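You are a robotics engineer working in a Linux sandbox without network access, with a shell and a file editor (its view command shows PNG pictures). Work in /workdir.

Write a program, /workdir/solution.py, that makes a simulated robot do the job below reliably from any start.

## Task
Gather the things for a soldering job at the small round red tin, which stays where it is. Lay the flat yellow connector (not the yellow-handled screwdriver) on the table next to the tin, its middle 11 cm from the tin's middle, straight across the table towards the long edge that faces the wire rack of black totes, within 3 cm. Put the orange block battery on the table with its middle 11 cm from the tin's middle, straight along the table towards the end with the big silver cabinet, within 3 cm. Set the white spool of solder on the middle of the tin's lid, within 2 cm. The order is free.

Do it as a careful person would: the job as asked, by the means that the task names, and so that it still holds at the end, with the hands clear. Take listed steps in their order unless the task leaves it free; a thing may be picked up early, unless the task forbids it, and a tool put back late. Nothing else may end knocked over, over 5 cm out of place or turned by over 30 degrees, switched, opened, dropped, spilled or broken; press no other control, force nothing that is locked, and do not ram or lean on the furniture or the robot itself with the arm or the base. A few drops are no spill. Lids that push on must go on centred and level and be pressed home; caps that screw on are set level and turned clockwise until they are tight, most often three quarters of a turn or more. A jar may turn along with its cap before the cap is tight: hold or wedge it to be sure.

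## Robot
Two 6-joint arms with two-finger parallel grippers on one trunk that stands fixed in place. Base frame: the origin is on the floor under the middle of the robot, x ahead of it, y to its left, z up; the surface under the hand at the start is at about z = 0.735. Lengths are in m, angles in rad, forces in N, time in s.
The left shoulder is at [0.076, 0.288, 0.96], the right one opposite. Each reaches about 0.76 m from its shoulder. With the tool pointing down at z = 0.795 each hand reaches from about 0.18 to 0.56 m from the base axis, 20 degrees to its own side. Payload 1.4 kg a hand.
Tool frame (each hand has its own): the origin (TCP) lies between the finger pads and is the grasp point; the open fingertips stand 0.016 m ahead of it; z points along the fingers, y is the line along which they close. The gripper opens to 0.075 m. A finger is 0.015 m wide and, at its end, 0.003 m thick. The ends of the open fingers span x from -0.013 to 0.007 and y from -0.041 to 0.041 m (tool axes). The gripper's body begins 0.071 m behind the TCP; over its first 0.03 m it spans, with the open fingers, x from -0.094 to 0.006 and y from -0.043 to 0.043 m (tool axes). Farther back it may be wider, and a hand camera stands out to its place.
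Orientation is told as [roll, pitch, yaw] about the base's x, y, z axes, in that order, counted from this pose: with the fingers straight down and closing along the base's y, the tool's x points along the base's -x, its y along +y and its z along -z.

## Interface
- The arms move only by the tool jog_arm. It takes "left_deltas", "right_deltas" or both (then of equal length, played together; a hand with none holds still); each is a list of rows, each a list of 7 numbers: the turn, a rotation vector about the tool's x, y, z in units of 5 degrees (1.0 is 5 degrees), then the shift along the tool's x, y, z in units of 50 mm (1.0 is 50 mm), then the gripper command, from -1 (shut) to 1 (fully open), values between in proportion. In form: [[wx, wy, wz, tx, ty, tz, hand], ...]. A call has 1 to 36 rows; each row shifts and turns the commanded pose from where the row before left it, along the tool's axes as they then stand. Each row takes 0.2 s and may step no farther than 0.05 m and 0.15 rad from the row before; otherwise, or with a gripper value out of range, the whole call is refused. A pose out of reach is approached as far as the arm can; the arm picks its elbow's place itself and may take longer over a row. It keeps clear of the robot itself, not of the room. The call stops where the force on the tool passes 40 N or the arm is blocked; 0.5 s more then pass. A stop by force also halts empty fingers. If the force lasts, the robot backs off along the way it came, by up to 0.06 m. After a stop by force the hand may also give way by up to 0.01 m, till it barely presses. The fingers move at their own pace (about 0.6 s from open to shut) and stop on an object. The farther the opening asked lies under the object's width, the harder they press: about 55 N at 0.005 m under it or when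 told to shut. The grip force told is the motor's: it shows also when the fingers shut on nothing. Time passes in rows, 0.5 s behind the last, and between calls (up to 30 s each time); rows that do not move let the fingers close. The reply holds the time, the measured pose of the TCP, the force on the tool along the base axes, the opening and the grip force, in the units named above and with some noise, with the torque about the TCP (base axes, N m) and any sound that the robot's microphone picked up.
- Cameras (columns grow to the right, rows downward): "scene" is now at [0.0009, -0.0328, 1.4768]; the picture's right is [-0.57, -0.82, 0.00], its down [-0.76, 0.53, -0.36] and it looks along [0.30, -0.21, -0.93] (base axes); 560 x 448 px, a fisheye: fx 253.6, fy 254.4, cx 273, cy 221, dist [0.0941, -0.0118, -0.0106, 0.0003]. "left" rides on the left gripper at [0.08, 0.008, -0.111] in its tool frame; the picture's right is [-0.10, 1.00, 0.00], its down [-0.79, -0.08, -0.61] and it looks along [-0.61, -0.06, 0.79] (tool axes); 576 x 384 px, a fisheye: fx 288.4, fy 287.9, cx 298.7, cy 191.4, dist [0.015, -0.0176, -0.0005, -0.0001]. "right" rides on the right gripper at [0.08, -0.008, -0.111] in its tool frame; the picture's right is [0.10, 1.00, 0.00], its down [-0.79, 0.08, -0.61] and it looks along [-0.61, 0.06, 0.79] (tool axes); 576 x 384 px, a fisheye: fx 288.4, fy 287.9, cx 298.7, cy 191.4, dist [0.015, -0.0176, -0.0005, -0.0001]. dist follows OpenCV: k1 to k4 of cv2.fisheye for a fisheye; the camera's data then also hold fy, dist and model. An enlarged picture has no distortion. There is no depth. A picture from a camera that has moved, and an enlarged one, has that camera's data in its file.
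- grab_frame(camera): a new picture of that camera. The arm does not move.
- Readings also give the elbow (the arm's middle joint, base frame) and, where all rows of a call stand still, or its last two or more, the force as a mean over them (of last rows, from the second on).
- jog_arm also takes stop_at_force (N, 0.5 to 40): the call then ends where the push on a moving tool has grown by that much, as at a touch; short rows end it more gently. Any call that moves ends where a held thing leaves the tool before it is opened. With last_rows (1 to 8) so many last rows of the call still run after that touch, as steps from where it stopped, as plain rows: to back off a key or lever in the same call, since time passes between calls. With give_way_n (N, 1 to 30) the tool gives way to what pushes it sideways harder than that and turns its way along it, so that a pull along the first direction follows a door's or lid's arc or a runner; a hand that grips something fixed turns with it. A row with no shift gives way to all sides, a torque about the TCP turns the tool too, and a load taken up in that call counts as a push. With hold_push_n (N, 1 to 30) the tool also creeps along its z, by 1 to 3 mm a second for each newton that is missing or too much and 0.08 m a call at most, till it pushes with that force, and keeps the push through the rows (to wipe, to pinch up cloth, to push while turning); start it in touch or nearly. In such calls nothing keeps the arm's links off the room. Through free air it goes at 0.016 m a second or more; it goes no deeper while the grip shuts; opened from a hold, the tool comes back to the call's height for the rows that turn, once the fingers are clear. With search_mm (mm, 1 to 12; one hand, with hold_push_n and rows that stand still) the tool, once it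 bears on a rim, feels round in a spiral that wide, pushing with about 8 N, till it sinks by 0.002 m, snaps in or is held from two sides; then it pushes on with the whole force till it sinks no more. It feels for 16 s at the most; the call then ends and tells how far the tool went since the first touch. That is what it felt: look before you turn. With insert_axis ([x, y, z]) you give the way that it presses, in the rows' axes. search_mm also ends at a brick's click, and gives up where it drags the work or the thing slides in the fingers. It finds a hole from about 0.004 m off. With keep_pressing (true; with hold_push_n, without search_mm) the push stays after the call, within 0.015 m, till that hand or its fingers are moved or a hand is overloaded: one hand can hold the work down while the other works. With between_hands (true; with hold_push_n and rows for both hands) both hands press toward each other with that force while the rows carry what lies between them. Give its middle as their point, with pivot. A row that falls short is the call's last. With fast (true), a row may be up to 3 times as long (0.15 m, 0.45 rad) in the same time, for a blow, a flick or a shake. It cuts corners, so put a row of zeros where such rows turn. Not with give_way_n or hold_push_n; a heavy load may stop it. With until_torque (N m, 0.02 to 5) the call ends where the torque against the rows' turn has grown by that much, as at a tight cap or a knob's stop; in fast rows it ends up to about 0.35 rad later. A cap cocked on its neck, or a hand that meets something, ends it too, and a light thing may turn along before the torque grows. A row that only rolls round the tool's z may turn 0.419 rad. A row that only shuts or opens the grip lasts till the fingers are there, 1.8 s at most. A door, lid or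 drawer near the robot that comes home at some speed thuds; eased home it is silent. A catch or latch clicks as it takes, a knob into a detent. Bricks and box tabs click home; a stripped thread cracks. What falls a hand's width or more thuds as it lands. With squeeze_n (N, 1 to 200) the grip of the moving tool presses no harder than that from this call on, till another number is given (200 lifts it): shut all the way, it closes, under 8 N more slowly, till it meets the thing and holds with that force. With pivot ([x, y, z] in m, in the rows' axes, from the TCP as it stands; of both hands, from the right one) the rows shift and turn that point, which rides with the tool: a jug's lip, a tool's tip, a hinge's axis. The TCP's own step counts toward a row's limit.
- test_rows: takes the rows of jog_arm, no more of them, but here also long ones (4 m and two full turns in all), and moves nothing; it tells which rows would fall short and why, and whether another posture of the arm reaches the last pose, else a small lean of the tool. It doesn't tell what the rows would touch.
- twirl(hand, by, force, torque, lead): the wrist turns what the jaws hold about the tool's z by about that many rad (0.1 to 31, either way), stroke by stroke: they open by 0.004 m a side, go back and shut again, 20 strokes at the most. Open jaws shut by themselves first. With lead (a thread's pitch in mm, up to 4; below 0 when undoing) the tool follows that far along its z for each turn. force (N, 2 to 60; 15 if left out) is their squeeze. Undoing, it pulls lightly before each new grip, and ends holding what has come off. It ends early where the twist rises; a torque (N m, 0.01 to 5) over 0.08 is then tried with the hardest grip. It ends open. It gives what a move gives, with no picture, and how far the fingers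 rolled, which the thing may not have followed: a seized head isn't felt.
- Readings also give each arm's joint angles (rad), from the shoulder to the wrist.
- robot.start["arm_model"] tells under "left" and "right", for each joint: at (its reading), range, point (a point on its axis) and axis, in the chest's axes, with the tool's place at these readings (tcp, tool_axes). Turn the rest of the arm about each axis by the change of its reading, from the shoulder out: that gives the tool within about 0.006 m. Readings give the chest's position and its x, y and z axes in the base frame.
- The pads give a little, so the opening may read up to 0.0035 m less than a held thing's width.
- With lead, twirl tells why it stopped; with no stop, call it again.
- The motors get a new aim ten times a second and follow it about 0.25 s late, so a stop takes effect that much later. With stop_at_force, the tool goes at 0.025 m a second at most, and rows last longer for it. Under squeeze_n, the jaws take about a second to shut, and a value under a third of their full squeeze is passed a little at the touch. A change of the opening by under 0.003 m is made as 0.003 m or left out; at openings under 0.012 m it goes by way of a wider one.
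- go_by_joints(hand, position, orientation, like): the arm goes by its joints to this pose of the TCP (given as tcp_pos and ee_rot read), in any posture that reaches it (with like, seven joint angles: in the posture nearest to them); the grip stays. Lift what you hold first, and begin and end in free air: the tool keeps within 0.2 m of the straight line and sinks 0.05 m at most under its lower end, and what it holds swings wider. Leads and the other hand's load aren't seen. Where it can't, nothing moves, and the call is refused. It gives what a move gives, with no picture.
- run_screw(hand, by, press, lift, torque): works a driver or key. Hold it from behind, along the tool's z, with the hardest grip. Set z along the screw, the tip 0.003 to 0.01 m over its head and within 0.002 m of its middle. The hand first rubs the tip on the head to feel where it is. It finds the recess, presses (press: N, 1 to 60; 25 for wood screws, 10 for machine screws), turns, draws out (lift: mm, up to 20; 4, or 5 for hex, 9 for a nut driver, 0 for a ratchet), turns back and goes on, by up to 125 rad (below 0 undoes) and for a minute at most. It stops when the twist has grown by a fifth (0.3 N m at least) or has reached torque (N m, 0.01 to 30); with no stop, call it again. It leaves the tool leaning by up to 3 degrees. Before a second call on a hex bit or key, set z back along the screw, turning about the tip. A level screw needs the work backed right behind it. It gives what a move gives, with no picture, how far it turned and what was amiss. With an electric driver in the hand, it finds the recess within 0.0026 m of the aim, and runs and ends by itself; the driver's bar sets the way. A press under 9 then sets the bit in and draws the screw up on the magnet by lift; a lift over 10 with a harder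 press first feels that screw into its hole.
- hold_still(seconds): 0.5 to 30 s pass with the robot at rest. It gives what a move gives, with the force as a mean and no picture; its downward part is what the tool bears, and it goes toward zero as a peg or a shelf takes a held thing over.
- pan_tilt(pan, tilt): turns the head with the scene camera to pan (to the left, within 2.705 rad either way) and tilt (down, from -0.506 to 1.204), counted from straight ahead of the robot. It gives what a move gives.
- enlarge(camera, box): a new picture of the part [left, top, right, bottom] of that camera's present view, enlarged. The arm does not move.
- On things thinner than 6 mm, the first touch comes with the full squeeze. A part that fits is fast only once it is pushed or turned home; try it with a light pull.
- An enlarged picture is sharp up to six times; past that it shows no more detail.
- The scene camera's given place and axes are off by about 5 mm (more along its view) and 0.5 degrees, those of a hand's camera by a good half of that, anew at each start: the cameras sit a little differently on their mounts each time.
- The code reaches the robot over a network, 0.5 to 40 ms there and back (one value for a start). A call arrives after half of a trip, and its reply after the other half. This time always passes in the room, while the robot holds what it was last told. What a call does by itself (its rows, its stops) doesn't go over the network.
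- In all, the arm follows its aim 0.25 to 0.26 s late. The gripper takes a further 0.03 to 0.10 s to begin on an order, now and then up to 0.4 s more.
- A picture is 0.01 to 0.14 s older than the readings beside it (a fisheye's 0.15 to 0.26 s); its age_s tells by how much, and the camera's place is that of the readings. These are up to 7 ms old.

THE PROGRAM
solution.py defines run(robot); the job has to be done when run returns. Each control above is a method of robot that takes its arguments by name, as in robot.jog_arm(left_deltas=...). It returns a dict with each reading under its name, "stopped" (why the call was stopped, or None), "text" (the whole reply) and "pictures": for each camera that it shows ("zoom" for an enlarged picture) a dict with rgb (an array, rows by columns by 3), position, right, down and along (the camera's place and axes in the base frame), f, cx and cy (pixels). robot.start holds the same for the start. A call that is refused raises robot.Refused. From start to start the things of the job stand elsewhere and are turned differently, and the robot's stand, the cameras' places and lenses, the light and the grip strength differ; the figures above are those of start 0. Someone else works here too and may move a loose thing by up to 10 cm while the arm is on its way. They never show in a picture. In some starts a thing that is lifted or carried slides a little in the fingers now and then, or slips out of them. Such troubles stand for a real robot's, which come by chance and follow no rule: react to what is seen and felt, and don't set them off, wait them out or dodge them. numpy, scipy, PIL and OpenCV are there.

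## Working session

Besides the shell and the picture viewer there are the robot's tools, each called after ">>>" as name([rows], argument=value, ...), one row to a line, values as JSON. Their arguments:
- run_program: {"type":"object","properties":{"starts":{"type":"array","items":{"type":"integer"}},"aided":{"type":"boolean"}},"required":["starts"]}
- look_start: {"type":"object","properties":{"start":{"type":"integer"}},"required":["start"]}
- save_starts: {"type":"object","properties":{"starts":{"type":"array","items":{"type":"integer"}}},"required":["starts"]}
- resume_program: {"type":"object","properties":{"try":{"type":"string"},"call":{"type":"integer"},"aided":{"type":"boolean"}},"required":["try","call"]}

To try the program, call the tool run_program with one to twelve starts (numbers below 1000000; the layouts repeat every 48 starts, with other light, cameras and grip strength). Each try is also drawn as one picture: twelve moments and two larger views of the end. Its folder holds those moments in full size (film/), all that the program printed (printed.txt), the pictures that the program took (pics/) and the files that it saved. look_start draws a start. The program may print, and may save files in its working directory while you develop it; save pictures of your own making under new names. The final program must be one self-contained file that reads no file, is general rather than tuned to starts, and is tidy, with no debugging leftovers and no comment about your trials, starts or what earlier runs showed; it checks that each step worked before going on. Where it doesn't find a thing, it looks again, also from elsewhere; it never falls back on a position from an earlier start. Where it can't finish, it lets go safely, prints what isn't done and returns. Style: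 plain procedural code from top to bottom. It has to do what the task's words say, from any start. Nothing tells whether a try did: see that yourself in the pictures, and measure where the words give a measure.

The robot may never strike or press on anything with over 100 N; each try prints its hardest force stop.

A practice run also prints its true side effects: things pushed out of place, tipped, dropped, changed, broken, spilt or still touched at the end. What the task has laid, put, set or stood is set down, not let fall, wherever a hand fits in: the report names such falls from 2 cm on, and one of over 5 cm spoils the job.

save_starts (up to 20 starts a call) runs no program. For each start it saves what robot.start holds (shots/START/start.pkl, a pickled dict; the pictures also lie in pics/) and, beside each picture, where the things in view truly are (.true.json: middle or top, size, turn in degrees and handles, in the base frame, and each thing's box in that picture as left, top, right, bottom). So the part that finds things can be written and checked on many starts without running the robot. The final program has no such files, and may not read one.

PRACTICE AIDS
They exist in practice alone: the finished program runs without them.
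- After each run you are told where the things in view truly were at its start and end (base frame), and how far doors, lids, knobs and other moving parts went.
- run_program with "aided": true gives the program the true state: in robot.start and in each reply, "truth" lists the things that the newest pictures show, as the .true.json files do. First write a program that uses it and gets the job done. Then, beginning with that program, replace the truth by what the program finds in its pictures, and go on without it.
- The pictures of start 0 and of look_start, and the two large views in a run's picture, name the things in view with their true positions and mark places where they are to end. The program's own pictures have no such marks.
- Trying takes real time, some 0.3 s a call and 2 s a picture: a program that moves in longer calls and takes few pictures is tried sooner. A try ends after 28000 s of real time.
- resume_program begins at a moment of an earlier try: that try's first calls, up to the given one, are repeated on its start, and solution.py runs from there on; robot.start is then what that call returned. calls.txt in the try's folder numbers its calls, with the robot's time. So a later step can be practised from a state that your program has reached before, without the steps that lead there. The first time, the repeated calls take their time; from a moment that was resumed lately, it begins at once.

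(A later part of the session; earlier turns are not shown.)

```bash
cd /workdir && cat src/e_plan.py
```

```text
# ----------------------------------------------------------------- planning
#
# A "hold" is a thing as it lies in the tool frame. Costs grow from 0 where
# there is ample room to infinity where there is too little.

PAD = np.array([-0.004, 0.0, 0.007])
FAR_LOOK, NEAR_LOOK, LAST_LOOK = 0.13, 0.065, 0.03
STRETCHED = 0.01
CARRY_HEIGHTS = 0.06, 0.09, 0.12, 0.16

# The ways each thing may be left, and what they cost.
ENDS = {"connector": [(np.eye(3), 0), (turned("x", np.pi), 0)],
        "spool": [(np.eye(3), 0), (turned("x", np.pi), 0)],
        "battery": [(np.eye(3), 0)] + [(turned("y", np.pi / 2) @ turned("z", face * np.pi / 2), 10) for face in range(4)]}


def shortfall(value, least, ample):
    return np.where(value < least, np.inf, (np.maximum(ample - value, 0) / (ample - least)) ** 2)


def hold_of(thing, pose):
    position, axes = pose
    return new_thing(thing.kind, np.einsum("...i,...ij->...j", thing.middle - position, axes),
                     np.swapaxes(axes, -1, -2) @ thing.axes)


def closing_line(hold):
    """The line across a held thing along which the fingers press."""
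    if hold.kind in ROUND:
        return np.eye(3)[1]
    line = hold.axes[:, np.abs(hold.axes[1]).argmax()]
    return line * np.sign(line[1])


def pinched(hold):
    """The hold once the fingers have pushed the thing to the middle between them."""
    line = closing_line(hold)
    return new_thing(hold.kind, hold.middle - [0, (hold.middle - PAD) @ line / line[1], 0], hold.axes)


def held_thing(hold, pose):
    position, axes = pose
    return new_thing(hold.kind, position + axes @ hold.middle, axes @ hold.axes)


def pose_on(thing, hold):
    """The TCP pose that has this hold on a thing."""
    axes = thing.axes @ hold.axes.T
    return thing.middle - axes @ hold.middle, axes


def gaps(cell, points, without):
    """How near each set of points comes to the clutter and to the things, without those of these kinds."""
    index = np.moveaxis((points - cell.clutter.corner) / VOXEL, -1, 0)
    found = [ndimage.map_coordinates(cell.clutter.distance, index, order=1, mode="nearest") - VOXEL / 2]
    found += [thing_distance(points, thing) for thing in cell.things.values() if thing.kind not in without]
    return np.min(found, axis=(0, -1))


def body_gaps(points):
    """How near each set of points comes to the robot's body, less a small margin."""
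    return np.min([box_distance(points, middle, np.eye(3), size) for middle, size in BODY], axis=(0, -1)) - 0.004


def spare_reach(cell, hand, pose):
    return joints_for(hand, *as_read(cell, hand, pose))[1]


def reach_cost(cell, hand, pose):
    """For joints near the end of their range, and for a stretched arm, which swings."""
    joints, spare = joints_for(hand, *as_read(cell, hand, pose))
    margin = np.minimum(joints - LOWEST, HIGHEST - joints).min(-1)
    twisted = (joints[..., 5] - np.pi / 2) ** 2 + joints[..., 6] ** 2
    return (shortfall(spare, 0.0018, 0.04) + 5 * shortfall(spare, 0.0018, STRETCHED)
            + shortfall(margin, 0.03, 0.2) + 0.15 * twisted)


def heights_of(hand, pose, opening):
    """How high the hand's body and its lower fingertip are over the table."""
    position, axes = pose
    body, tips = ((axes[..., 2, :] @ points.T).min(-1) + position[..., 2] - TABLE
                  for points in (hand_points(hand), both_fingers(0.0)))
    return body, tips - opening / 2 * np.abs(axes[..., 2, 1])


def table_cost(hand, pose, opening=0.045):
    body, tips = heights_of(hand, pose, opening)
    return 3 * shortfall(body, -0.0001, 0.022) + 0.5 * shortfall(tips, -0.0001, 0.007)


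def room_cost(cell, hand, pose, opening, kind, doubt=0.0):
    """For how near the hand and the arm, give or take a doubt, come to anything but the thing of this kind.

    The robot keeps clear of itself by its readings, so there has to be room by these too.
    """
    links, read = pose_for(hand, joints_at(cell, hand, pose))[2], as_read(cell, hand, pose)
    body, fingers = (np.min([gaps(cell, carried(pose, points), [kind]), body_gaps(carried(pose, points)),
                             body_gaps(carried(read, points))], axis=0) - doubt
                     for points in (hand_points(hand), both_fingers(opening)))
    return (4 * shortfall(body, 0.0, 0.03) + 3 * shortfall(fingers, 0.0, 0.02)
            + 6 * shortfall(np.minimum(body, fingers), 0.0, 0.01)
            + 2 * shortfall(gaps(cell, links, [kind]) - doubt, 0.035, 0.065))


def column_cost(cell, hand, pose, opening, kind, backs=()):
    """For the room at these poses, above them, and drawn back from them; the hand is surer of its place lower down."""
    stations = [(raised(cell, hand, pose, rise), 0) for rise in (0, LAST_LOOK, NEAR_LOOK, 0.11)]
    stations += [(backed(cell, hand, pose, back), 0.3 * max(back - NEAR_LOOK, 0)) for back in backs]
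    reached = np.isfinite([reach_cost(cell, hand, station) for station, _ in stations]).all(0)
    room = np.max([room_cost(cell, hand, station, opening, kind, doubt) for station, doubt in stations], 0)
    return np.where(reached, room, np.inf)


def turning_cost(axes, other):
    """From 0 to 1 as two orientations differ."""
    return np.sqrt(np.maximum(3 - (axes * other).sum((-1, -2)), 0)) / 2


def grips_for(hand, thing):
    """TCP poses and openings that grip a thing, and what each costs for being askew, shallow or off the middle.

    A skewed hand points at the thing's middle, so that the fingers turn it into line as they shut.
    """
    if thing.kind in ROUND and upright(thing):
        faces = np.arange(36) * np.pi / 18
    else:
        lines = [axis for axis in thing.axes.T if abs(axis[2]) < 0.5 and extent(thing, axis) < 0.06]
        faces = [bearing_of(line) + turn for line in lines for turn in (np.pi / 2, -np.pi / 2)]
    skews, banks, slides, margins, rises = {
        "connector": (range(-24, 25, 6), range(-21, 22, 7), np.linspace(-0.9, 0.9, 13), [28, 17], [2, 6]),
        "battery": ([-10, 0, 10], [0], [-0.4, 0, 0.4], [28, 18], [2, 5, 8, 12]),
        "spool": ([0], [0], [0], [28], [-2, 1, 4, 8])}[thing.kind]
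    face, skew, bank, tilt, slide, rise, margin = (values.ravel() for values in np.meshgrid(
        faces, skews, banks, np.r_[-48:45:3, 45:63:1.5], slides, rises, margins))
    heading, width = face + skew * DEGREE, extent(thing, level(face + np.pi / 2))
    axes = tool_axes(heading, tilt * DEGREE, bank * DEGREE)
    cosine, sine = np.cos(skew * DEGREE), np.abs(np.sin(skew * DEGREE))
    along = slide * (cosine * extent(thing, level(face)) / 2 - sine * width / 3)
    opening = np.minimum(width + margin / 1000 + 2 * sine * np.abs(along), WIDEST)
    position = thing.middle + along[:, None] * level(heading) + rise[:, None] / 1000 * UP - axes @ PAD
    position[:, 2] -= np.minimum(*heights_of(hand, (position, axes), opening)).clip(max=0)
    bite = thing.middle[2] + extent(thing, UP) / 2 - TABLE - heights_of(hand, (position, axes), -width)[1]
    cost = ((skew / 22) ** 2 * (1 + 3 * slide ** 2) + (bank / 16) ** 2 + ((tilt - 15) / 80) ** 2
            + 0.5 * slide ** 2 + 15 * np.abs(slide) ** 5 + 6 * shortfall(bite, 0.006, 0.015)
            + (rise - min(rises)) / (5 if thing.kind == "spool" else 25) + 3 * width)
    return (position, axes), opening, cost


def placings(cell, hand, hold, spot, count, leans):
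    """TCP poses that set held things down on a spot, turned many ways, and their costs for reach and table."""
    ends, costs, lean = zip(*[(turned("z", 2 * np.pi * yaw / count) @ rest, cost + (lean / 7) ** 2, lean)
                              for rest, cost in ENDS[hold.kind] for yaw in range(count) for lean in leans])
    middle, own = hold.middle[..., None, :], hold.axes[..., None, :, :]
    axes = np.array(ends) @ np.swapaxes(own, -1, -2) @ turned("y", np.array(lean) * DEGREE)
    height = extent(new_thing(hold.kind, spot, axes @ own), UP)
    pose = spot + height[..., None] / 2 * UP - (axes @ middle[..., None])[..., 0], axes
    return pose, costs + reach_cost(cell, hand, pose) + table_cost(hand, pose)


def best_placing(cell, hand, hold, spot, opening, start):
    """The best TCP pose to set a held thing down on a spot, coming from a pose, and its cost."""
    leans = [0, -4, 4, -8, 8, -14, 14] if hold.kind == "connector" else [0, -3, 3]
    pose, cost = placings(cell, hand, hold, spot, 36, leans)
    cost = cost + turning_cost(pose[1], start[1])
    best = np.argsort(cost)[:100]
    pose, cost = picked(pose, best), cost[best]
    beside = [hold.kind] + ["tin"] * int(spot[2] > TABLE)
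    cost = cost + column_cost(cell, hand, pose, opening, hold.kind)
    cost = cost + 3 * shortfall(gaps(cell, carried(pose, surface(hold)), beside), 0.002, 0.02)
    return picked(pose, cost.argmin()), cost.min()


def best_carry(cell, hand, hold, start, end):
    """The poses over the start and the end between which a thing is best carried, and the cost."""
    options = []
    for height in CARRY_HEIGHTS:
        bottoms = [carried(pose, surface(hold))[:, 2].min() for pose in (start, end)]
        over = [raised(cell, hand, pose, max(TABLE + height - bottom, least))
                for pose, bottom, least in zip((start, end), bottoms, (0, 0.045))]
        path = joint_path(hand, *(joints_for(hand, *pose)[0] for pose in over))
        load = carried(path, surface(hold))
        cost = (room_cost(cell, hand, path, extent(hold, np.eye(3)[1]), hold.kind, 0.004) + table_cost(hand, path)
                + 4 * shortfall(np.minimum(gaps(cell, load, [hold.kind]), load[..., 2].min(-1) - TABLE), 0.008, 0.04))
        options.append((over, cost.max() + 6 * height))
    return min(options, key=lambda option: option[1])


def best_grips(cell, hand, thing, spot, facing):
    """The most promising grips of a hand for moving a thing to a spot: their cost, pose and opening."""
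    pose, opening, cost = grips_for(hand, thing)
    cost = cost + reach_cost(cell, hand, pose) + table_cost(hand, pose, opening)
    if facing is not None:
        cost = cost + 2 * turning_cost(pose[1], facing)
    for failed in cell.failed:
        if failed.hand == hand and failed.hold.kind == thing.kind:
            unlike = turning_cost(pose[1], failed.grip[1]) / 0.1 + length(pose[0] - failed.grip[0]) / 0.02
            cost = cost + 1 + 2 / (1 + unlike ** 2)

    keep = np.argsort(cost)[:np.clip(np.isfinite(cost).sum(), 1, 8000)]
    pose, opening, cost = picked(pose, keep), opening[keep], cost[keep]
    cost = cost + shortfall(thing_distance(carried(pose, both_fingers(opening)), thing).min(-1), 0.004, 0.014)
    onward = placings(cell, hand, hold_of(thing, pose), spot, 12, [0])[1].min(-1)

    keep = np.argsort(cost + onward + room_cost(cell, hand, pose, opening, thing.kind))[:600]
    pose, opening, cost, onward = picked(pose, keep), opening[keep], cost[keep], onward[keep]
    cost = cost + column_cost(cell, hand, pose, opening, thing.kind, np.linspace(NEAR_LOOK + 0.02, FAR_LOOK, 3))
    return [(cost[i], picked(pose, i), opening[i]) for i in np.argsort(cost + onward)[np.arange(15) ** 2 % len(cost)]
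            if np.isfinite(cost[i] + onward[i])]


def best_plan(cell, thing, spot, hands, facing=None):
    """The best way to move a thing to a spot, or None. With facing, grips near those tool axes are preferred."""
    best = None
    for hand in hands:
        for cost, pose, opening in best_grips(cell, hand, thing, spot, facing):
            if best and cost > best.cost:
                continue
            hold = hold_of(thing, pose)
            end, placing_cost = best_placing(cell, hand, hold, spot, opening, pose)
            path = joint_path(hand, *way_in(cell, hand, backed(cell, hand, pose, FAR_LOOK)))
            cost = cost + placing_cost + room_cost(cell, hand, path, WIDEST, None, 0.02).max()
            if cost < (best.cost if best else np.inf):
                cost = cost + best_carry(cell, hand, hold, pose, end)[1]
            if cost < (best.cost if best else np.inf):
                best = SimpleNamespace(hand=hand, grip=pose, hold=hold, opening=opening, spot=spot, cost=cost)
                best.note = (placing_cost, end)  #dev
    say('plan', thing.kind, best and tell_plan(cell, thing, best))  #dev
    return best
```

```bash
cd /workdir && cat src/f_job.py
```

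```text
# ---------------------------------------------- looking with the hand's camera

GOOD_FIT = 0.45


def hand_close_up(cell, hand, thing, radius):
    """A close picture of where a thing should be, or None if that is out of the camera's view."""
    camera = hand_camera(cell, hand)
    return enlarged(cell, hand, camera, thing.middle, radius) if in_view(camera, thing.middle, 20) else None


def close_outlines(close, thing, within, hidden):
    found = outlines(close, thing.kind, thing.middle, within, hidden)
    return found + (edge_outlines(close, thing, hidden) if thing.kind in ("spool", "battery") else [])


def hand_fit(sights, pivot, doubt, start):
    """The hand's shift and turn and the loose thing's slide that explain these (outline, thing) pairs."""
    def corrected(values):
        turn = matrix(values[3:6])
        return [(SimpleNamespace(**{**vars(outline), "rim": outline.rim @ turn.T,
                                    "camera": moved_camera(outline.camera, values[:3], turn, pivot)}),
                 thing if thing.kind == "tin" else shifted(thing, values[6:])) for outline, thing in sights]

    spread = np.array([0.011] * 3 + [3.3 * DEGREE] * 3 + [0.005, 0.005, 8 * DEGREE]) * doubt
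    values = best_fit(lambda trial: [rim_gaps(outline.camera["position"], outline.rim, thing)
                                     for outline, thing in corrected(trial)], spread, start)
    draw_fit(corrected(values))  #dev
    score = min(match(*sight, strictness=2 * doubt ** 2) for sight in corrected(values))
    return SimpleNamespace(sights=sights, values=values, score=score - (length(values / spread) / 5) ** 4)


def best_sight(found, thing, pivot, doubt):
    """The best fit of a thing to one of these outlines, or None. From afar a battery's turn can be mistaken."""
    turns = [0, np.pi / 2] if thing.kind == "battery" and upright(thing) and doubt == 1 else [0]
    fits = []
    for outline, turn in product(found, turns):
        guess = shifted(thing, [0, 0, turn])
        offset = guess.middle - outline.camera["position"]
        for shift in np.zeros(3), offset - length(offset) * likeliest_ray(outline, guess):
            fits.append(hand_fit([(outline, guess)], pivot, doubt, np.r_[shift, np.zeros(6)]))
    say('  saw', thing.kind, *[(round(float(f.score), 2), f.sights[0][0].shows, f.values * UNITS) for f in sorted(fits, key=lambda f: -f.score)[:1]], level=1)  #dev
    return max(fits, key=lambda fit: fit.score, default=None)


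def sight_of(cell, hand, thing, doubt):
    """Look at a thing with the hand's camera. Gives a fit or None, and whether the thing should have shown."""
    close = hand_close_up(cell, hand, thing, 0.07)
    if close is None:
        return None, False
    pivot, camera, best = true_pose(cell, hand)[0], close, None
    for _ in range(2):
        hidden = behind_arms(cell, close) | behind_others(cell, camera, thing.kind, thing.middle)
        keep_sight(close, thing, hidden, 0.03, true_pose(cell, hand))  #dev
        fit = best_sight(close_outlines(close, thing, 0.045, hidden), thing, pivot, doubt)
        if fit and fit.score > (best.score if best else GOOD_FIT):
            best = fit
        if not fit or not 0.1 < fit.score < 0.85:
            break
        # What stands in front of the thing shifts along with it.
        camera = moved_camera(close, fit.values[:3], matrix(fit.values[3:6]), pivot)
    return best, share(hidden, silhouette(camera, shape_of(thing))) < 0.4


def correct_hand(cell, hand, kinds, doubt, settling=0.5):
    """Correct the hand's error, and a loose thing's place, by what its camera sees.

    Tells whether the first of the things is as expected: seen or, on a later look, hidden.
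    """
    cell.readings = cell.robot.hold_still(seconds=settling)
    best, in_sight = sight_of(cell, hand, cell.things[kinds[0]], doubt)
    if not best:
        say('  unseen', kinds[0], 'in sight' if in_sight else 'hidden', level=1)  #dev
        return doubt < 1 and not in_sight
    other = sight_of(cell, hand, cell.things[kinds[1]], doubt)[0] if kinds[1:] else None
    if other:
        start = np.r_[other.values[:6], best.values[6:] + np.r_[(other.values - best.values)[:2], 0]]
        both = hand_fit(best.sights + other.sights, true_pose(cell, hand)[0], doubt, start)
        say('  both', round(both.score, 2), both.values * UNITS, level=1)  #dev
        if both.score < 0.2 and min(best.score, other.score) > 0.8:
            return False
        best = both if both.score > GOOD_FIT else best
    thing, (shift, turn) = best.sights[0][1], cell.error[hand]
    cell.error[hand] = shift + best.values[:3], matrix(best.values[3:6]) @ turn
    cell.things[thing.kind] = thing if thing.kind == "tin" else shifted(thing, best.values[6:])
    say('  error', cell.error[hand][0] * 1000, vector(cell.error[hand][1]) / DEGREE, level=1)  #dev
    return True


def slid(hold, values):
    """The hold after the thing has shifted and turned between the pads."""
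    turn = matrix(values[3:])
    return new_thing(hold.kind, PAD + values[:3] + turn @ (hold.middle - PAD), turn @ hold.axes)


def measured_hold(cell, hand, hold):
    """The hold as the hand's camera shows it.

    Any thing may slide in the fingers. The small ones sit square between the pads;
    the long connector may stay askew, or swing about the line between them.
    """
    squared = np.r_[0, 0, 0, np.cross(closing_line(hold), [0, 1, 0])]
    if hold.kind == "connector":
        guesses, play = [squared] + [np.r_[0, 0, 0, 0, swing * DEGREE, 0] for swing in (0, -15, 15)], [6, 8, 6]
    else:
        hold, guesses, play = slid(hold, squared), [np.zeros(6)], [2, 2, 2]
    spread = np.r_[0.006, 0.003, 0.006, np.radians(play)]

    cell.readings = cell.robot.hold_still(seconds=0.5)
    pose = true_pose(cell, hand)
    close = hand_close_up(cell, hand, held_thing(hold, pose), 0.06)
    found = close_outlines(close, held_thing(hold, pose), 0.035, behind_arms(cell, close)) if close else []
    close and keep_sight(close, held_thing(hold, pose), behind_arms(cell, close), 0.02, pose)  #dev
    best, best_score = hold, GOOD_FIT - 0.05
    for outline, guess in product(found, guesses):
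        values = guess + best_fit(lambda trial: [rim_gaps(close["position"], outline.rim,
                                                          held_thing(slid(hold, guess + trial), pose))], spread)
        score = match(outline, held_thing(slid(hold, values), pose), 1.0) - 0.08 * min(length(values / spread), 3)
        draw_fit([(outline, held_thing(slid(hold, values), pose))])  #dev
        say('  hold', round(score, 2), values * UNITS[:6], level=1)  #dev
        if score > best_score:
            best, best_score = slid(hold, values), score
    say('  held at', describe(cell, held_thing(best, pose)), true_height(held_thing(best, pose)), round(best_score, 2), level=1)  #dev
    return best


# ------------------------------------------------------------ moving a thing

def holding(cell, hand):
    return cell.opening[hand] == 0 and grip_width(cell, hand) > 0.008


def check_grip(cell, hand, kind):
    if not holding(cell, hand):
        raise Setback(f"the {kind} is not in the fingers")


def grip_pose(cell, plan):
    return pose_on(cell.things[plan.hold.kind], plan.hold)


def look_at(cell, plan, doubt):
    kind = plan.hold.kind
    if not any(correct_hand(cell, plan.hand, [kind, "tin"], doubt, settling) for settling in (0.5, 3.0)):
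        raise Setback(f"the {kind} is not where it was")


def renew(cell, plan):
    """Plan the grip anew with what the hand's camera has shown."""
    renewed = best_plan(cell, cell.things[plan.hold.kind], plan.spot, [plan.hand], true_pose(cell, plan.hand)[1])
    if renewed is None:
        raise Setback(f"there is no room to grip the {plan.hold.kind}")
    plan.grip, plan.hold, plan.opening = renewed.grip, renewed.hold, renewed.opening


def hover(cell, plan):
    """Bring the open fingers over a thing, looking on the way.

    The hand's error changes as the arm stretches, so a grip that proves to be too far out is planned anew.
    """
    hand = plan.hand

    def far():
        return backed(cell, hand, grip_pose(cell, plan), FAR_LOOK)

    def near():
        return raised(cell, hand, grip_pose(cell, plan), NEAR_LOOK)

    travel(cell, hand, way_in(cell, hand, far()))
    look_at(cell, plan, 1)
    renew(cell, plan)
    if miss_of(cell, hand, far()) > 0.03:
        travel(cell, hand, [joints_at(cell, hand, far())], 0.02)
        look_at(cell, plan, 0.7)
    ease(cell, hand, near(), 0.005)
    look_at(cell, plan, 0.7)
    if spare_reach(cell, hand, grip_pose(cell, plan)) < STRETCHED:
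        retreat = far()
        renew(cell, plan)
        if miss_of(cell, hand, near()) > 0.03:
            travel(cell, hand, [joints_at(cell, hand, pose) for pose in (retreat, far(), near())], 0.02)
            look_at(cell, plan, 0.7)
    set_opening(cell, hand, plan.opening)
    ease(cell, hand, raised(cell, hand, grip_pose(cell, plan), LAST_LOOK), 0.004)
    look_at(cell, plan, 0.4)


def lower_round(cell, plan):
    """Lower the open fingers round a thing. A stretched arm swings, so its hand is rested lightly on the table."""
    hand, pose = plan.hand, grip_pose(cell, plan)
    height = min(heights_of(hand, pose, plan.opening))
    ease(cell, hand, raised(cell, hand, pose, 0.012), 0.004)
    if spare_reach(cell, hand, pose) > 1.5 * STRETCHED or height > 0.01:
        ease(cell, hand, pose, 0.003)
    else:
        position, axes = cell.command[hand]
        jog(cell, hand, [within_reach(hand, position - (0.02 + height) * UP, axes)], 0.003, settling=3)
    say('  lowered', (true_pose(cell, hand)[0] - pose[0]) * 1000, 'height', height * 1000, 'spare', spare_reach(cell, hand, pose) * 1000, cell.readings[hand + "_force"], level=1)  #dev


def pick_up(cell, plan):
    hand, kind = plan.hand, plan.hold.kind
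    plan.grip = true_pose(cell, hand)
    plan.hold = pinched(hold_of(cell.things[kind], plan.grip))
    set_opening(cell, hand, 0)
    say('  grip', grip_width(cell, hand), cell.readings[hand + '_grasp_force'], level=1)  #dev
    check_grip(cell, hand, kind)
    under_plate = PLATE_FRONT + 0.01 - surface(cell.things[kind])[:, 0].min()
    if under_plate > 0:
        position, axes = cell.command[hand]
        jog(cell, hand, [(position + 0.015 * UP + ahead * level(0.0), axes) for ahead in (0, under_plate)], 0.008)
    lift(cell, hand, 0.04)
    check_grip(cell, hand, kind)


def carry(cell, hand, hold, end):
    """Carry the held thing till it is over its place at this TCP pose."""
    over, cost = best_carry(cell, hand, hold, true_pose(cell, hand), end)
    if not np.isfinite(cost):
        raise Setback(f"there is no way to carry the {hold.kind}")
    travel(cell, hand, [joints_at(cell, hand, pose) for pose in over], 0.02)
    check_grip(cell, hand, hold.kind)


def deliver(cell, plan):
    """Carry the held thing to its spot and lower it till it rests there."""
    hand, kind = plan.hand, plan.hold.kind

    def placing():
        plan.hold = measured_hold(cell, hand, plan.hold)
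        end, cost = best_placing(cell, hand, plan.hold, plan.spot, plan.opening, true_pose(cell, hand))
        say('  placing', round(cost, 2), tell_pose(end), level=1)  #dev
        if not np.isfinite(cost):
            raise Setback(f"there is no room to set the {kind} down")
        return end

    end = placing()
    carry(cell, hand, plan.hold, end)
    cell.things[kind] = held_thing(plan.hold, true_pose(cell, hand))
    correct_hand(cell, hand, ["tin"], 0.7)
    end = placing()
    ease(cell, hand, raised(cell, hand, end, 0.04), 0.005)
    ease(cell, hand, raised(cell, hand, end, 0.018), 0.003)
    touched = sink(cell, hand, 0.06)
    check_grip(cell, hand, kind)
    say('  touch', (true_pose(cell, hand)[0] - end[0]) * 1000, level=1)  #dev
    if not touched:
        raise Setback(f"the {kind} found nothing to rest on")


def put_back(cell, plan):
    """Lower the held thing where it came from or, if the way there is blocked, where it is."""
    with suppress(Setback):
        carry(cell, plan.hand, plan.hold, plan.grip)
        ease(cell, plan.hand, raised(cell, plan.hand, plan.grip, 0.03), 0.005)
    with suppress(Setback):
        if holding(cell, plan.hand):
            sink(cell, plan.hand, 0.25)


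def withdraw(cell, plan):
    """Let go, and take the hand up and away."""
    hand = plan.hand
    with suppress(Setback):
        if holding(cell, hand):
            cell.things[plan.hold.kind] = held_thing(plan.hold, true_pose(cell, hand))
            set_opening(cell, hand, plan.opening)
        lift(cell, hand, 0.08)
    cell.opening[hand] = WIDEST
    park(cell, hand)


def move_thing(cell, plan):
    """Try to move a thing as planned. Either way, the hand ends empty and parked."""
    try:
        hover(cell, plan)
        lower_round(cell, plan)
        pick_up(cell, plan)
        deliver(cell, plan)
    except Setback as setback:
        print(f"Setback: {setback}.")
        say('SETBACK', setback)  #dev
        cell.failed.append(plan)
        if holding(cell, plan.hand):
            put_back(cell, plan)
    withdraw(cell, plan)


# ------------------------------------------------------------------- the job

TOLERANCE = {"connector": 0.03, "battery": 0.03, "spool": 0.02}
WELL_WITHIN = 2 / 3
MOST_MOVES = 16


def spot_for(cell, kind):
    """The point that a thing is to rest on. Seen from the table, the cabinet is to the right of the rack."""
    under_tin = np.r_[cell.things["tin"].middle[:2], TABLE]
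    return under_tin + {"connector": BESIDE_TIN * cell.toward_rack,
                        "battery": BESIDE_TIN * np.cross(cell.toward_rack, UP),
                        "spool": SIZE["tin"][2] * UP}[kind]


def in_place(cell, kind, part=1.0):
    """Whether a thing was last seen within this part of its tolerance."""
    if kind not in cell.things or "tin" not in cell.things:
        return False
    thing = cell.things[kind]
    foot = thing.middle - extent(thing, UP) / 2 * UP
    say('  off', kind, (foot - spot_for(cell, kind)) * 1000, level=1)  #dev
    return length(foot - spot_for(cell, kind)) < part * TOLERANCE[kind]


def next_plan(cell, kinds):
    """The easiest move. If no thing can go straight to its spot, one goes part of the way.

    The spool could be knocked off the tin, so it goes last unless it is in the way or the others keep failing.
    """
    others = [kind for kind in kinds if kind != "spool" and sum(plan.hold.kind == kind for plan in cell.failed) < 4]
    crowded = [place for kind in others for place in (cell.things[kind].middle, spot_for(cell, kind))]
    in_the_way = "spool" in kinds and any(apart(cell.things["spool"].middle, place) < 0.09 for place in crowded)
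    for part, group in product((1.0, 0.5, 0.3, 0.7), (kinds if in_the_way else others, kinds)):
        plans = []
        for kind in group:
            thing, spot = cell.things[kind], spot_for(cell, kind)
            if part < 1:
                spot = np.r_[(thing.middle + part * (spot - thing.middle))[:2], TABLE]
            plan = best_plan(cell, thing, spot, SIDE)
            if plan and plan.cost < 2:
                return plan
            plans += [plan] if plan else []
        if plans:
            return min(plans, key=lambda plan: plan.cost)
    return None


def get_bearings(cell):
    """Clear the head's view, and find the tin and which way the table lies."""
    for hand in sorted(SIDE, key=lambda hand: abs(cell.command[hand][0][1])):
        swing_in(cell, hand)
        park(cell, hand)
    if survey(cell, ["tin"]):
        raise Setback("the tin was not found")
    ahead = bearing_of(cell.things["tin"].middle)
    cell.home_pan = ahead - np.copysign(STEREO_PAN / 2, ahead)
    cell.toward_rack = find_rack(cell)


def gather(cell):
    """Look, and move one thing, till the look shows all of them well within their tolerance."""
    for moves in range(MOST_MOVES + 1):
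        if "tin" in survey(cell, SIZE):
            raise Setback("the tin was not found")
        kinds = [kind for kind in TOLERANCE if kind in cell.things and not in_place(cell, kind, WELL_WITHIN)]
        if not kinds or moves == MOST_MOVES:
            return
        map_clutter(cell)
        plan = next_plan(cell, kinds)
        if plan is None:
            raise Setback(f"there is no safe way to move the {' or the '.join(kinds)}")
        move_thing(cell, plan)


def run(robot):
    cell = new_cell(robot)
    try:
        get_bearings(cell)
        gather(cell)
    except (Setback, robot.Refused) as setback:
        print(f"Stopped: {setback}.")
        say('STOPPED', setback)  #dev
    undone = [kind for kind in TOLERANCE if cell.toward_rack is None or not in_place(cell, kind)]
    print(f"Not done: {', '.join(undone)}." if undone else "The connector, the battery and the spool are in place.")
```

```bash
cd /workdir && cat src/a_head.py src/c_motion.py
```

```text
"""Gather a connector, a battery and a spool of solder at the red tin.

The head camera finds the things, the table's edge, the rack and the height of
the clutter. Each thing is then moved by the grip that keeps the most room
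round the hand; the hand's camera corrects the arm's readings on the way, and
the head camera checks the result. Lengths are in m and angles in rad.
"""
from contextlib import suppress
from itertools import product
from types import SimpleNamespace

import cv2
import numpy as np
from scipy import ndimage, signal
from scipy.spatial.transform import Rotation

TABLE = 0.735
BESIDE_TIN = 0.11
UP = np.array([0.0, 0.0, 1.0])
DEGREE = np.pi / 180


# ---------------------------------------------------------------- geometry

def turned(axis, angle):
    """Rotation matrices about a base axis, for one angle or an array of them."""
    angle = np.asarray(angle, float)
    vectors = angle.reshape(-1, 1) * np.eye(3)["xyz".index(axis)]
    return Rotation.from_rotvec(vectors).as_matrix().reshape(angle.shape + (3, 3))


def matrix(vector):
    return Rotation.from_rotvec(vector).as_matrix()


def vector(rotation):
    return Rotation.from_matrix(rotation).as_rotvec()


def level(angle):
    """Level unit vectors at these bearings."""
    return np.stack([np.cos(angle), np.sin(angle), 0 * np.asarray(angle)], -1)


def bearing_of(way):
    return np.arctan2(way[..., 1], way[..., 0])


def length(way):
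    return np.linalg.norm(way, axis=-1)


def apart(a, b):
    """Level distance between points."""
    return length((a - b)[..., :2])


def carried(pose, points):
    """Points given in the frame of a pose, or of several, in the base frame."""
    position, axes = pose
    return position[..., None, :] + points @ np.swapaxes(axes, -1, -2)


def corners(size):
    return np.array(list(product((-0.5, 0.5), repeat=3))) * np.asarray(size)


def ring(radius, height):
    return radius * level(np.arange(32) * np.pi / 16) + height * UP


def block(size, rounding, height=0.0):
    """Points on a box with rounded edges."""
    ways = np.array(list(product((0, 1), repeat=3))[1:], float)
    ways /= np.linalg.norm(ways, axis=1, keepdims=True)
    eighth = np.array(size) / 2 - rounding + rounding * ways
    return (corners(2)[:, None] * eighth).reshape(-1, 3) + height * UP


def picked(pose, index):
    return pose[0][index], pose[1][index]


def box_distance(points, middle, axes, size):
    beyond = np.abs((points - middle) @ axes) - np.asarray(size) / 2
    return length(np.maximum(beyond, 0)) + np.minimum(beyond.max(-1), 0)


# -------------------------------------------------------------- the things

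SIZE = {"spool": np.array([0.058, 0.058, 0.031]),
        "tin": np.array([0.054, 0.054, 0.059]),
        "battery": np.array([0.026, 0.017, 0.048]),
        "connector": np.array([0.074, 0.026, 0.022])}
ROUND = ("tin", "spool")

# Convex parts whose rims bound the colour of each thing in a picture.
PARTS = {"tin": [np.r_[ring(0.025, -0.0295), ring(0.025, 0.02)],
                 np.r_[ring(0.0267, 0.018), ring(0.0267, 0.0285), ring(0.026, 0.0295)]],
         "spool": [np.r_[ring(0.029, 0.0155), ring(0.029, 0.0135)],
                   np.r_[ring(0.029, -0.0155), ring(0.029, -0.0135)],
                   ring(0.009, 0.0155)],
         "battery": [block((0.0254, 0.0167, 0.0455), 0.0016, -0.00125),
                     block((0.0254, 0.0167, 0.002), 0.001, 0.0205)],
         "connector": [block(SIZE["connector"], 0.0045)]}

# The ways each thing can rest; the first is the proper one.
RESTS = {"tin": [np.eye(3)],
         "spool": [np.eye(3), turned("y", np.pi / 2)],
         "battery": [np.eye(3), turned("y", np.pi / 2), turned("y", np.pi / 2) @ turned("z", np.pi / 2)],
         "connector": [np.eye(3)]}


def new_thing(kind, middle, axes):
    return SimpleNamespace(kind=kind, middle=np.array(middle, float), axes=axes)


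def extent(thing, way):
    """The thing's size along a direction."""
    own = np.abs(np.einsum("...i,...ij->...j", way, thing.axes))
    if thing.kind in ROUND:
        return SIZE[thing.kind][0] * length(own[..., :2]) + SIZE[thing.kind][2] * own[..., 2]
    return own @ SIZE[thing.kind]


def upright(thing):
    return abs(thing.axes[2, 2]) > 0.9


def surface(thing):
    return np.concatenate(PARTS[thing.kind]) @ thing.axes.T + thing.middle


def thing_distance(points, thing):
    if thing.kind not in ROUND:
        return box_distance(points, thing.middle, thing.axes, SIZE[thing.kind])
    own = (points - thing.middle) @ thing.axes
    flat = np.stack([np.hypot(own[..., 0], own[..., 1]), 0 * own[..., 1], own[..., 2]], -1)
    return box_distance(flat, 0, np.eye(3), SIZE[thing.kind])


# ------------------------------------------------------------------ the arms

SIDE = {"left": 1.0, "right": -1.0}
SHOULDER = {hand: np.array([0.06, 0.3 * side, 0.96]) for hand, side in SIDE.items()}
SHOULDER_OFFSET, UPPER_ARM, WRIST_LINK = 0.02, 0.264, 0.074
FOREARM, FOREARM_BEND = np.hypot(0.245, 0.06), np.arctan2(0.06, 0.245)
WRIST_TO_TCP = np.array([0.044, 0.0, 0.1663])
FINGERS_DOWN = np.diag([-1.0, 1.0, -1.0])
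PARKED = np.array([0.0, -0.05, 0.0, 1.3, 0.0, np.pi / 2, 0.0])
INWARD = 0.4
LOWEST = np.array([-2.583, -1.536, -np.inf, 0.035, -1.536, 0.035, -2.059])
HIGHEST = np.array([3.019, 2.059, np.inf, 3.054, 1.536, 3.107, 2.059])
WIDEST = 0.075

# The plate that carries the arms, and the shoulders on it: middle and size.
PLATE = (np.array([0.045, 0.0, 0.825]), np.array([0.24, 0.866, 0.07]))
BODY = [PLATE] + [(place - 0.025 * UP, np.array([0.1, 0.1, 0.14])) for place in SHOULDER.values()]
PLATE_FRONT = PLATE[0][0] + PLATE[1][0] / 2


def joints_for(hand, position, axes):
    """Joint angles for TCP poses, and how much reach each leaves to spare."""
    side = SIDE[hand]
    across, along = axes[..., 0], axes[..., 2]
    wrist = position - axes @ WRIST_TO_TCP - SHOULDER[hand]
    bearing = bearing_of(wrist)
    outward = level(bearing)
    pitch = np.arctan2(-along[..., 2], (along * outward).sum(-1))
    swing = np.arcsin(np.clip((along * np.cross(UP, outward)).sum(-1), -1, 1))
    out = np.hypot(wrist[..., 0], wrist[..., 1]) - SHOULDER_OFFSET - WRIST_LINK * np.cos(pitch)
    up = wrist[..., 2] + WRIST_LINK * np.sin(pitch)
    span = np.hypot(out, up)
    elbow = np.arccos(np.clip((span ** 2 - UPPER_ARM ** 2 - FOREARM ** 2) / (2 * UPPER_ARM * FOREARM), -1, 1))
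    lean = np.arctan2(out, up) - np.arctan2(FOREARM * np.sin(elbow), UPPER_ARM + FOREARM * np.cos(elbow))
    unrolled = -np.sin(pitch)[..., None] * outward - np.cos(pitch)[..., None] * UP
    roll = np.arctan2((np.cross(unrolled, across) * along).sum(-1), (unrolled * across).sum(-1))
    wrist_pitch = pitch - lean - elbow - FOREARM_BEND + np.pi / 2
    joints = [-side * bearing, lean, 0 * lean, elbow + FOREARM_BEND, wrist_pitch, np.pi / 2 + side * swing, -side * roll]
    return np.stack(joints, -1), UPPER_ARM + FOREARM - span


def pose_for(hand, joints):
    """TCP poses for joint angles, and points along the arm from the shoulder to the wrist."""
    side = SIDE[hand]
    outward = level(-side * joints[..., 0])

    def dipped(angle):
        return np.cos(angle)[..., None] * outward - np.sin(angle)[..., None] * UP

    forearm_pitch = joints[..., 1] + joints[..., 3] - np.pi / 2
    pitch = forearm_pitch + joints[..., 4]
    shoulder = SHOULDER[hand] + SHOULDER_OFFSET * outward
    elbow = shoulder + UPPER_ARM * dipped(joints[..., 1] - np.pi / 2)
    forearm_end = elbow + FOREARM * dipped(forearm_pitch - FOREARM_BEND)
    wrist = forearm_end + WRIST_LINK * dipped(pitch)
    swing, roll = side * (joints[..., 5:6] - np.pi / 2), -side * joints[..., 6:7]
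    along = np.cos(swing) * dipped(pitch) + np.sin(swing) * np.cross(UP, outward)
    unrolled = dipped(pitch + np.pi / 2)
    across = np.cos(roll) * unrolled + np.sin(roll) * np.cross(along, unrolled)
    axes = np.stack([across, np.cross(along, across), along], -1)
    links = [shoulder + part * (elbow - shoulder) for part in (0.4, 0.7, 1.0)]
    links += [elbow + part * (forearm_end - elbow) for part in (0.25, 0.5, 0.75, 1.0)]
    links += [wrist, wrist - 0.05 * unrolled]
    return wrist + axes @ WRIST_TO_TCP, axes, np.stack(links, -2)


def tool_axes(heading, tilt, bank=0.0):
    """Fingers tilted from straight down toward a heading, their closing line banked."""
    return turned("z", heading) @ turned("x", bank) @ turned("y", -np.asarray(tilt)) @ FINGERS_DOWN


def within_reach(hand, position, axes, reserve=0.0):
    """The poses, drawn in toward the shoulder where the elbow would have to straighten."""
    for _ in range(4):
        joints, spare = joints_for(hand, position, axes)
        position = position + np.minimum(spare - 0.002 - reserve, 0)[..., None] * level(-SIDE[hand] * joints[..., 0])
    return position, axes


def risen(hand, position, axes, rise):
    """The poses raised. Near the plate they also move ahead, and they keep the elbow from snapping through."""
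    clear = position[..., :1] - PLATE_FRONT
    ahead = np.minimum(0.065 - clear, rise - (clear - 0.01).clip(0, 0.025)).clip(0)
    return within_reach(hand, position + rise * UP + ahead * level(0.0), axes, reserve=0.12 * np.squeeze(rise))


def in_range(joints):
    return np.clip(joints, LOWEST + 0.03, HIGHEST - 0.03)


def joint_path(hand, *stations):
    """TCP poses along straight lines between sets of joint angles, closer together where each line ends."""
    stations, legs = in_range(stations), []
    for start, end in zip(stations, stations[1:]):
        parts = np.sin(np.linspace(0, np.pi / 2, int(np.abs(end - start).max() / 0.045) + 2)[1:, None])
        legs.append(start + parts * (end - start))
    return pose_for(hand, np.concatenate(legs))[:2]


def straight_path(hand, start, end, pace):
    """TCP poses on the straight way to an end, spaced by the pace, and closer where a joint has far to turn."""
    twist = vector(start[1].T @ end[1])
    parts = np.linspace(0, 1, 201)[:, None]
    way = start[0] + parts * (end[0] - start[0]), start[1] @ matrix(parts * twist)
    turning = np.abs(np.diff(joints_for(hand, *way)[0], axis=0)).max(1)
    effort = np.maximum(max(length(end[0] - start[0]), length(twist) / 3, 1e-6) / 200, turning / 5).cumsum()
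    marks = np.linspace(0, effort[-1], int(effort[-1] / pace) + 2)[1:]
    return picked(way, 1 + np.searchsorted(effort, marks).clip(0, 199))


def finger_points(opening, side):
    """Points on one finger, in the tool frame. It is a wedge, with a slanted back."""
    # At the tip and at the root: z, the x of the back, and the thickness.
    tip, root = np.array([(0.016, -0.007, 0.003), (-0.066, -0.094, 0.031)])
    sections = tip + np.linspace(0, 1, 11)[:, None] ** 1.2 * (root - tip)
    shut = np.array([[x, side * y, z] for z, back, thick in sections
                     for x in (0.005, back / 2, back) for y in (0.0, thick)])
    return shut + np.multiply.outer(opening, [0, side / 2, 0])[..., None, :]


def both_fingers(opening):
    return np.concatenate([finger_points(opening, side) for side in (1, -1)], -2)


def hand_points(hand):
    """Points on the gripper's body and on its camera, in the tool frame."""
    lens = np.array([0.08, 0.008 * SIDE[hand], -0.111])
    look = turned("y", -0.657)
    cube = np.array(list(product((-0.012, 0, 0.012), (-0.013, 0, 0.013), (-0.027, -0.003)))) @ look.T + lens
    stalk = [[x, lens[1] * x / lens[0] + y, -0.114] for x in (0.015, 0.035, 0.055, 0.07) for y in (-0.005, 0.005)]
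    rack = list(product([0.007], np.linspace(-0.04, 0.04, 9), [-0.058]))
    rail = list(product(np.linspace(-0.094, 0.006, 6), np.linspace(-0.045, 0.045, 5), [-0.071]))
    behind = list(product((-0.094, -0.044, 0.006), (-0.045, 0, 0.045), [-0.1]))
    return np.r_[cube, stalk, rack, rail, behind]


# ------------------------------------------------------------ moving the arms
#
# A pose is a position and a matrix of axes. "Read" poses are what the robot
# tells; "true" poses include the error that the hand's camera has shown.

class Setback(Exception):
    """A step did not work out."""


def new_cell(robot):
    """Everything that is known about the robot and the table."""
    cell = SimpleNamespace(robot=robot, readings=robot.start, things={}, clutter=None, home_pan=0.0,
                           toward_rack=None, failed=[],
                           opening={hand: WIDEST for hand in SIDE},
                           error={hand: (np.zeros(3), np.eye(3)) for hand in SIDE})
    cell.command = {hand: read_pose(cell, hand) for hand in SIDE}
    return cell


def read_pose(cell, hand, readings=None):
    readings = readings or cell.readings
    turn = Rotation.from_euler("xyz", readings[hand + "_ee_rot"]).as_matrix()
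    return np.array(readings[hand + "_tcp_pos"], float), turn @ FINGERS_DOWN


def true_pose(cell, hand):
    return as_true(cell, hand, read_pose(cell, hand))


def as_read(cell, hand, pose):
    shift, turn = cell.error[hand]
    return pose[0] - shift, turn.T @ pose[1]


def joints_at(cell, hand, pose):
    return joints_for(hand, *as_read(cell, hand, pose))[0]


def as_true(cell, hand, pose):
    shift, turn = cell.error[hand]
    return pose[0] + shift, turn @ pose[1]


def raised(cell, hand, pose, rise):
    return as_true(cell, hand, risen(hand, *as_read(cell, hand, pose), rise))


def backed(cell, hand, pose, back):
    """True poses drawn back along the fingers; the farther, the more they are upright and the elbow is bent."""
    axes = matrix(np.cross(UP, pose[1][..., 2]) * back / 0.3) @ pose[1]
    read = as_read(cell, hand, (pose[0] - back * axes[..., 2], axes))
    return as_true(cell, hand, within_reach(hand, *read, reserve=0.1 * back))


def grip_width(cell, hand):
    return cell.readings[hand + "_grip_width"]


def go_to(cell, hand, pose):
    """Go by the joints to a read pose. This also settles where the command stands."""
    orientation = Rotation.from_matrix(pose[1] @ FINGERS_DOWN).as_euler("xyz")
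    cell.command[hand] = pose
    with suppress(cell.robot.Refused):
        cell.readings = cell.robot.go_by_joints(hand=hand, position=pose[0].tolist(), orientation=orientation.tolist(),
                                                like=joints_for(hand, *pose)[0].tolist())


def jog(cell, hand, poses, pace, settling=0):
    """Lead the command through read poses, by the pace a row at most, and check that the hand follows."""
    position, axes = cell.command[hand]
    rows, stopped, grip = [], None, 2 * cell.opening[hand] / WIDEST - 1
    for pose in poses:
        for goal, goal_axes in zip(*straight_path(hand, (position, axes), pose, pace)):
            rows.append(np.r_[vector(axes.T @ goal_axes) / (5 * DEGREE), (goal - position) @ axes / 0.05, grip].tolist())
            position, axes = goal, goal_axes
    rows += [[0, 0, 0, 0, 0, 0, grip]] * settling
    while rows and not stopped:
        cell.readings = cell.robot.jog_arm(**{hand + "_deltas": rows[:36]})
        rows, stopped = rows[36:], cell.readings["stopped"]
    cell.command[hand] = position, axes
    behind = length(position - read_pose(cell, hand)[0])
    if stopped or behind > 0.035:
        say('STOP', hand, stopped, cell.readings[hand + "_force"], (position - read_pose(cell, hand)[0]) * 1000)  #dev
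        go_to(cell, hand, read_pose(cell, hand))
        # Friction alone can make a stretched arm count as blocked just short of its aim.
        if behind > 0.025 or "blocked" not in stopped:
            raise Setback(stopped or f"the {hand} hand did not follow")


def set_opening(cell, hand, opening):
    cell.opening[hand] = float(np.clip(opening, 0, WIDEST))
    jog(cell, hand, [cell.command[hand]], 0.01)


def travel(cell, hand, stations, pace=0.045):
    """Move through free air by way of these sets of joint angles."""
    jog(cell, hand, zip(*joint_path(hand, joints_for(hand, *cell.command[hand])[0], *stations)), pace)


def way_in(cell, hand, pose):
    """Joint angles from the parked arm to a pose: first round, then down."""
    joints = joints_at(cell, hand, pose)
    return [np.r_[joints[0], PARKED[1:]], joints]


def miss_of(cell, hand, goal):
    position, axes = true_pose(cell, hand)
    return length(goal[0] - position) + 0.06 * length(vector(goal[1] @ axes.T))


def ease(cell, hand, goal, within):
    """Go gently to a true pose, then move each joint's command on by what friction leaves of its way.

    The corrections are small, as large ones set the arm swinging, and they never press the hand down hard.
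    """
    for attempt in range(11):
        say('   ease', (true_pose(cell, hand)[0] - goal[0]) * 1000, vector(true_pose(cell, hand)[1] @ goal[1].T) / DEGREE, 'lead', (cell.command[hand][0] - read_pose(cell, hand)[0]) * 1000, cell.readings[hand + "_force"], truths(), level=2)  #dev
        miss = miss_of(cell, hand, goal)
        if miss < within + 0.0005 * attempt:
            return
        part, lower = (min(0.007 / miss, 1), 0.014) if attempt else (1, 0.005)
        way = joints_at(cell, hand, goal) - joints_for(hand, *read_pose(cell, hand))[0]
        position, axes, _ = pose_for(hand, joints_for(hand, *cell.command[hand])[0] + part * way)
        position[2] = max(position[2], as_read(cell, hand, goal)[0][2] - lower)
        jog(cell, hand, [within_reach(hand, position, axes, reserve=-0.0005)], 0.005, settling=3)
    raise Setback(f"the {hand} hand did not get to its place")


def lift(cell, hand, rise, pace=0.012):
    """Raise the hand. It tilts where a joint comes to the end of its range."""
    rises = np.linspace(0, rise, int(rise / 0.025) + 2)[1:, None]
    joints = joints_for(hand, *risen(hand, *cell.command[hand], rises))[0]
    jog(cell, hand, zip(*pose_for(hand, in_range(joints))[:2]), pace)


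def sink(cell, hand, depth):
    """Go down in short steps till the hand stops following. Tells whether it did within this depth.

    The joints are soft, so a touch shows far sooner in the hand's place than in the force.
    Friction alone can hold the hand for a step or two.
    """
    heights = []
    for _ in range(int(depth / 0.002)):
        position, axes = cell.command[hand]
        jog(cell, hand, [within_reach(hand, position - 0.002 * UP, axes)], 0.004)
        heights.append(read_pose(cell, hand)[0][2])
        say('   down', true_pose(cell, hand)[0] * 1000, 'lead', (cell.command[hand][0] - read_pose(cell, hand)[0]) * 1000, cell.readings[hand + "_force"], level=2)  #dev
        under_way = heights[0] - heights[-1] > 0.005 or heights[-1] - position[2] > 0.01
        if under_way and len(heights) > 5 and heights[-6] - heights[-1] < 0.003:
            jog(cell, hand, [(position + 0.005 * UP, axes)], 0.004)
            return True
    return False


def swing_in(cell, hand):
    """Swing the hand level toward the robot's middle, away from tall things that may stand beside or over it."""
    position, axes = cell.command[hand]
    offset = position - SHOULDER[hand]
    angle = -SIDE[hand] * max(SIDE[hand] * bearing_of(offset) + INWARD, 0)
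    with suppress(Setback):
        jog(cell, hand, [(SHOULDER[hand] + turn @ offset, axes) for turn in turned("z", np.linspace(0, angle, 8))], 0.02)


def park(cell, hand):
    """Take the arm up and to its side, out of the head camera's way. Where it is held up, it backs off first."""
    for _ in range(4):
        with suppress(Setback):
            lift(cell, hand, max(1.12 - cell.command[hand][0][2], 0), 0.04)
            travel(cell, hand, [np.r_[joints_for(hand, *cell.command[hand])[0][0], PARKED[1:]], PARKED])
            break
        with suppress(Setback):
            position, axes = cell.command[hand]
            jog(cell, hand, [within_reach(hand, position - 0.03 * axes[:, 2], axes)], 0.01)
    go_to(cell, hand, pose_for(hand, PARKED)[:2])
    cell.error[hand] = np.zeros(3), np.eye(3)
```

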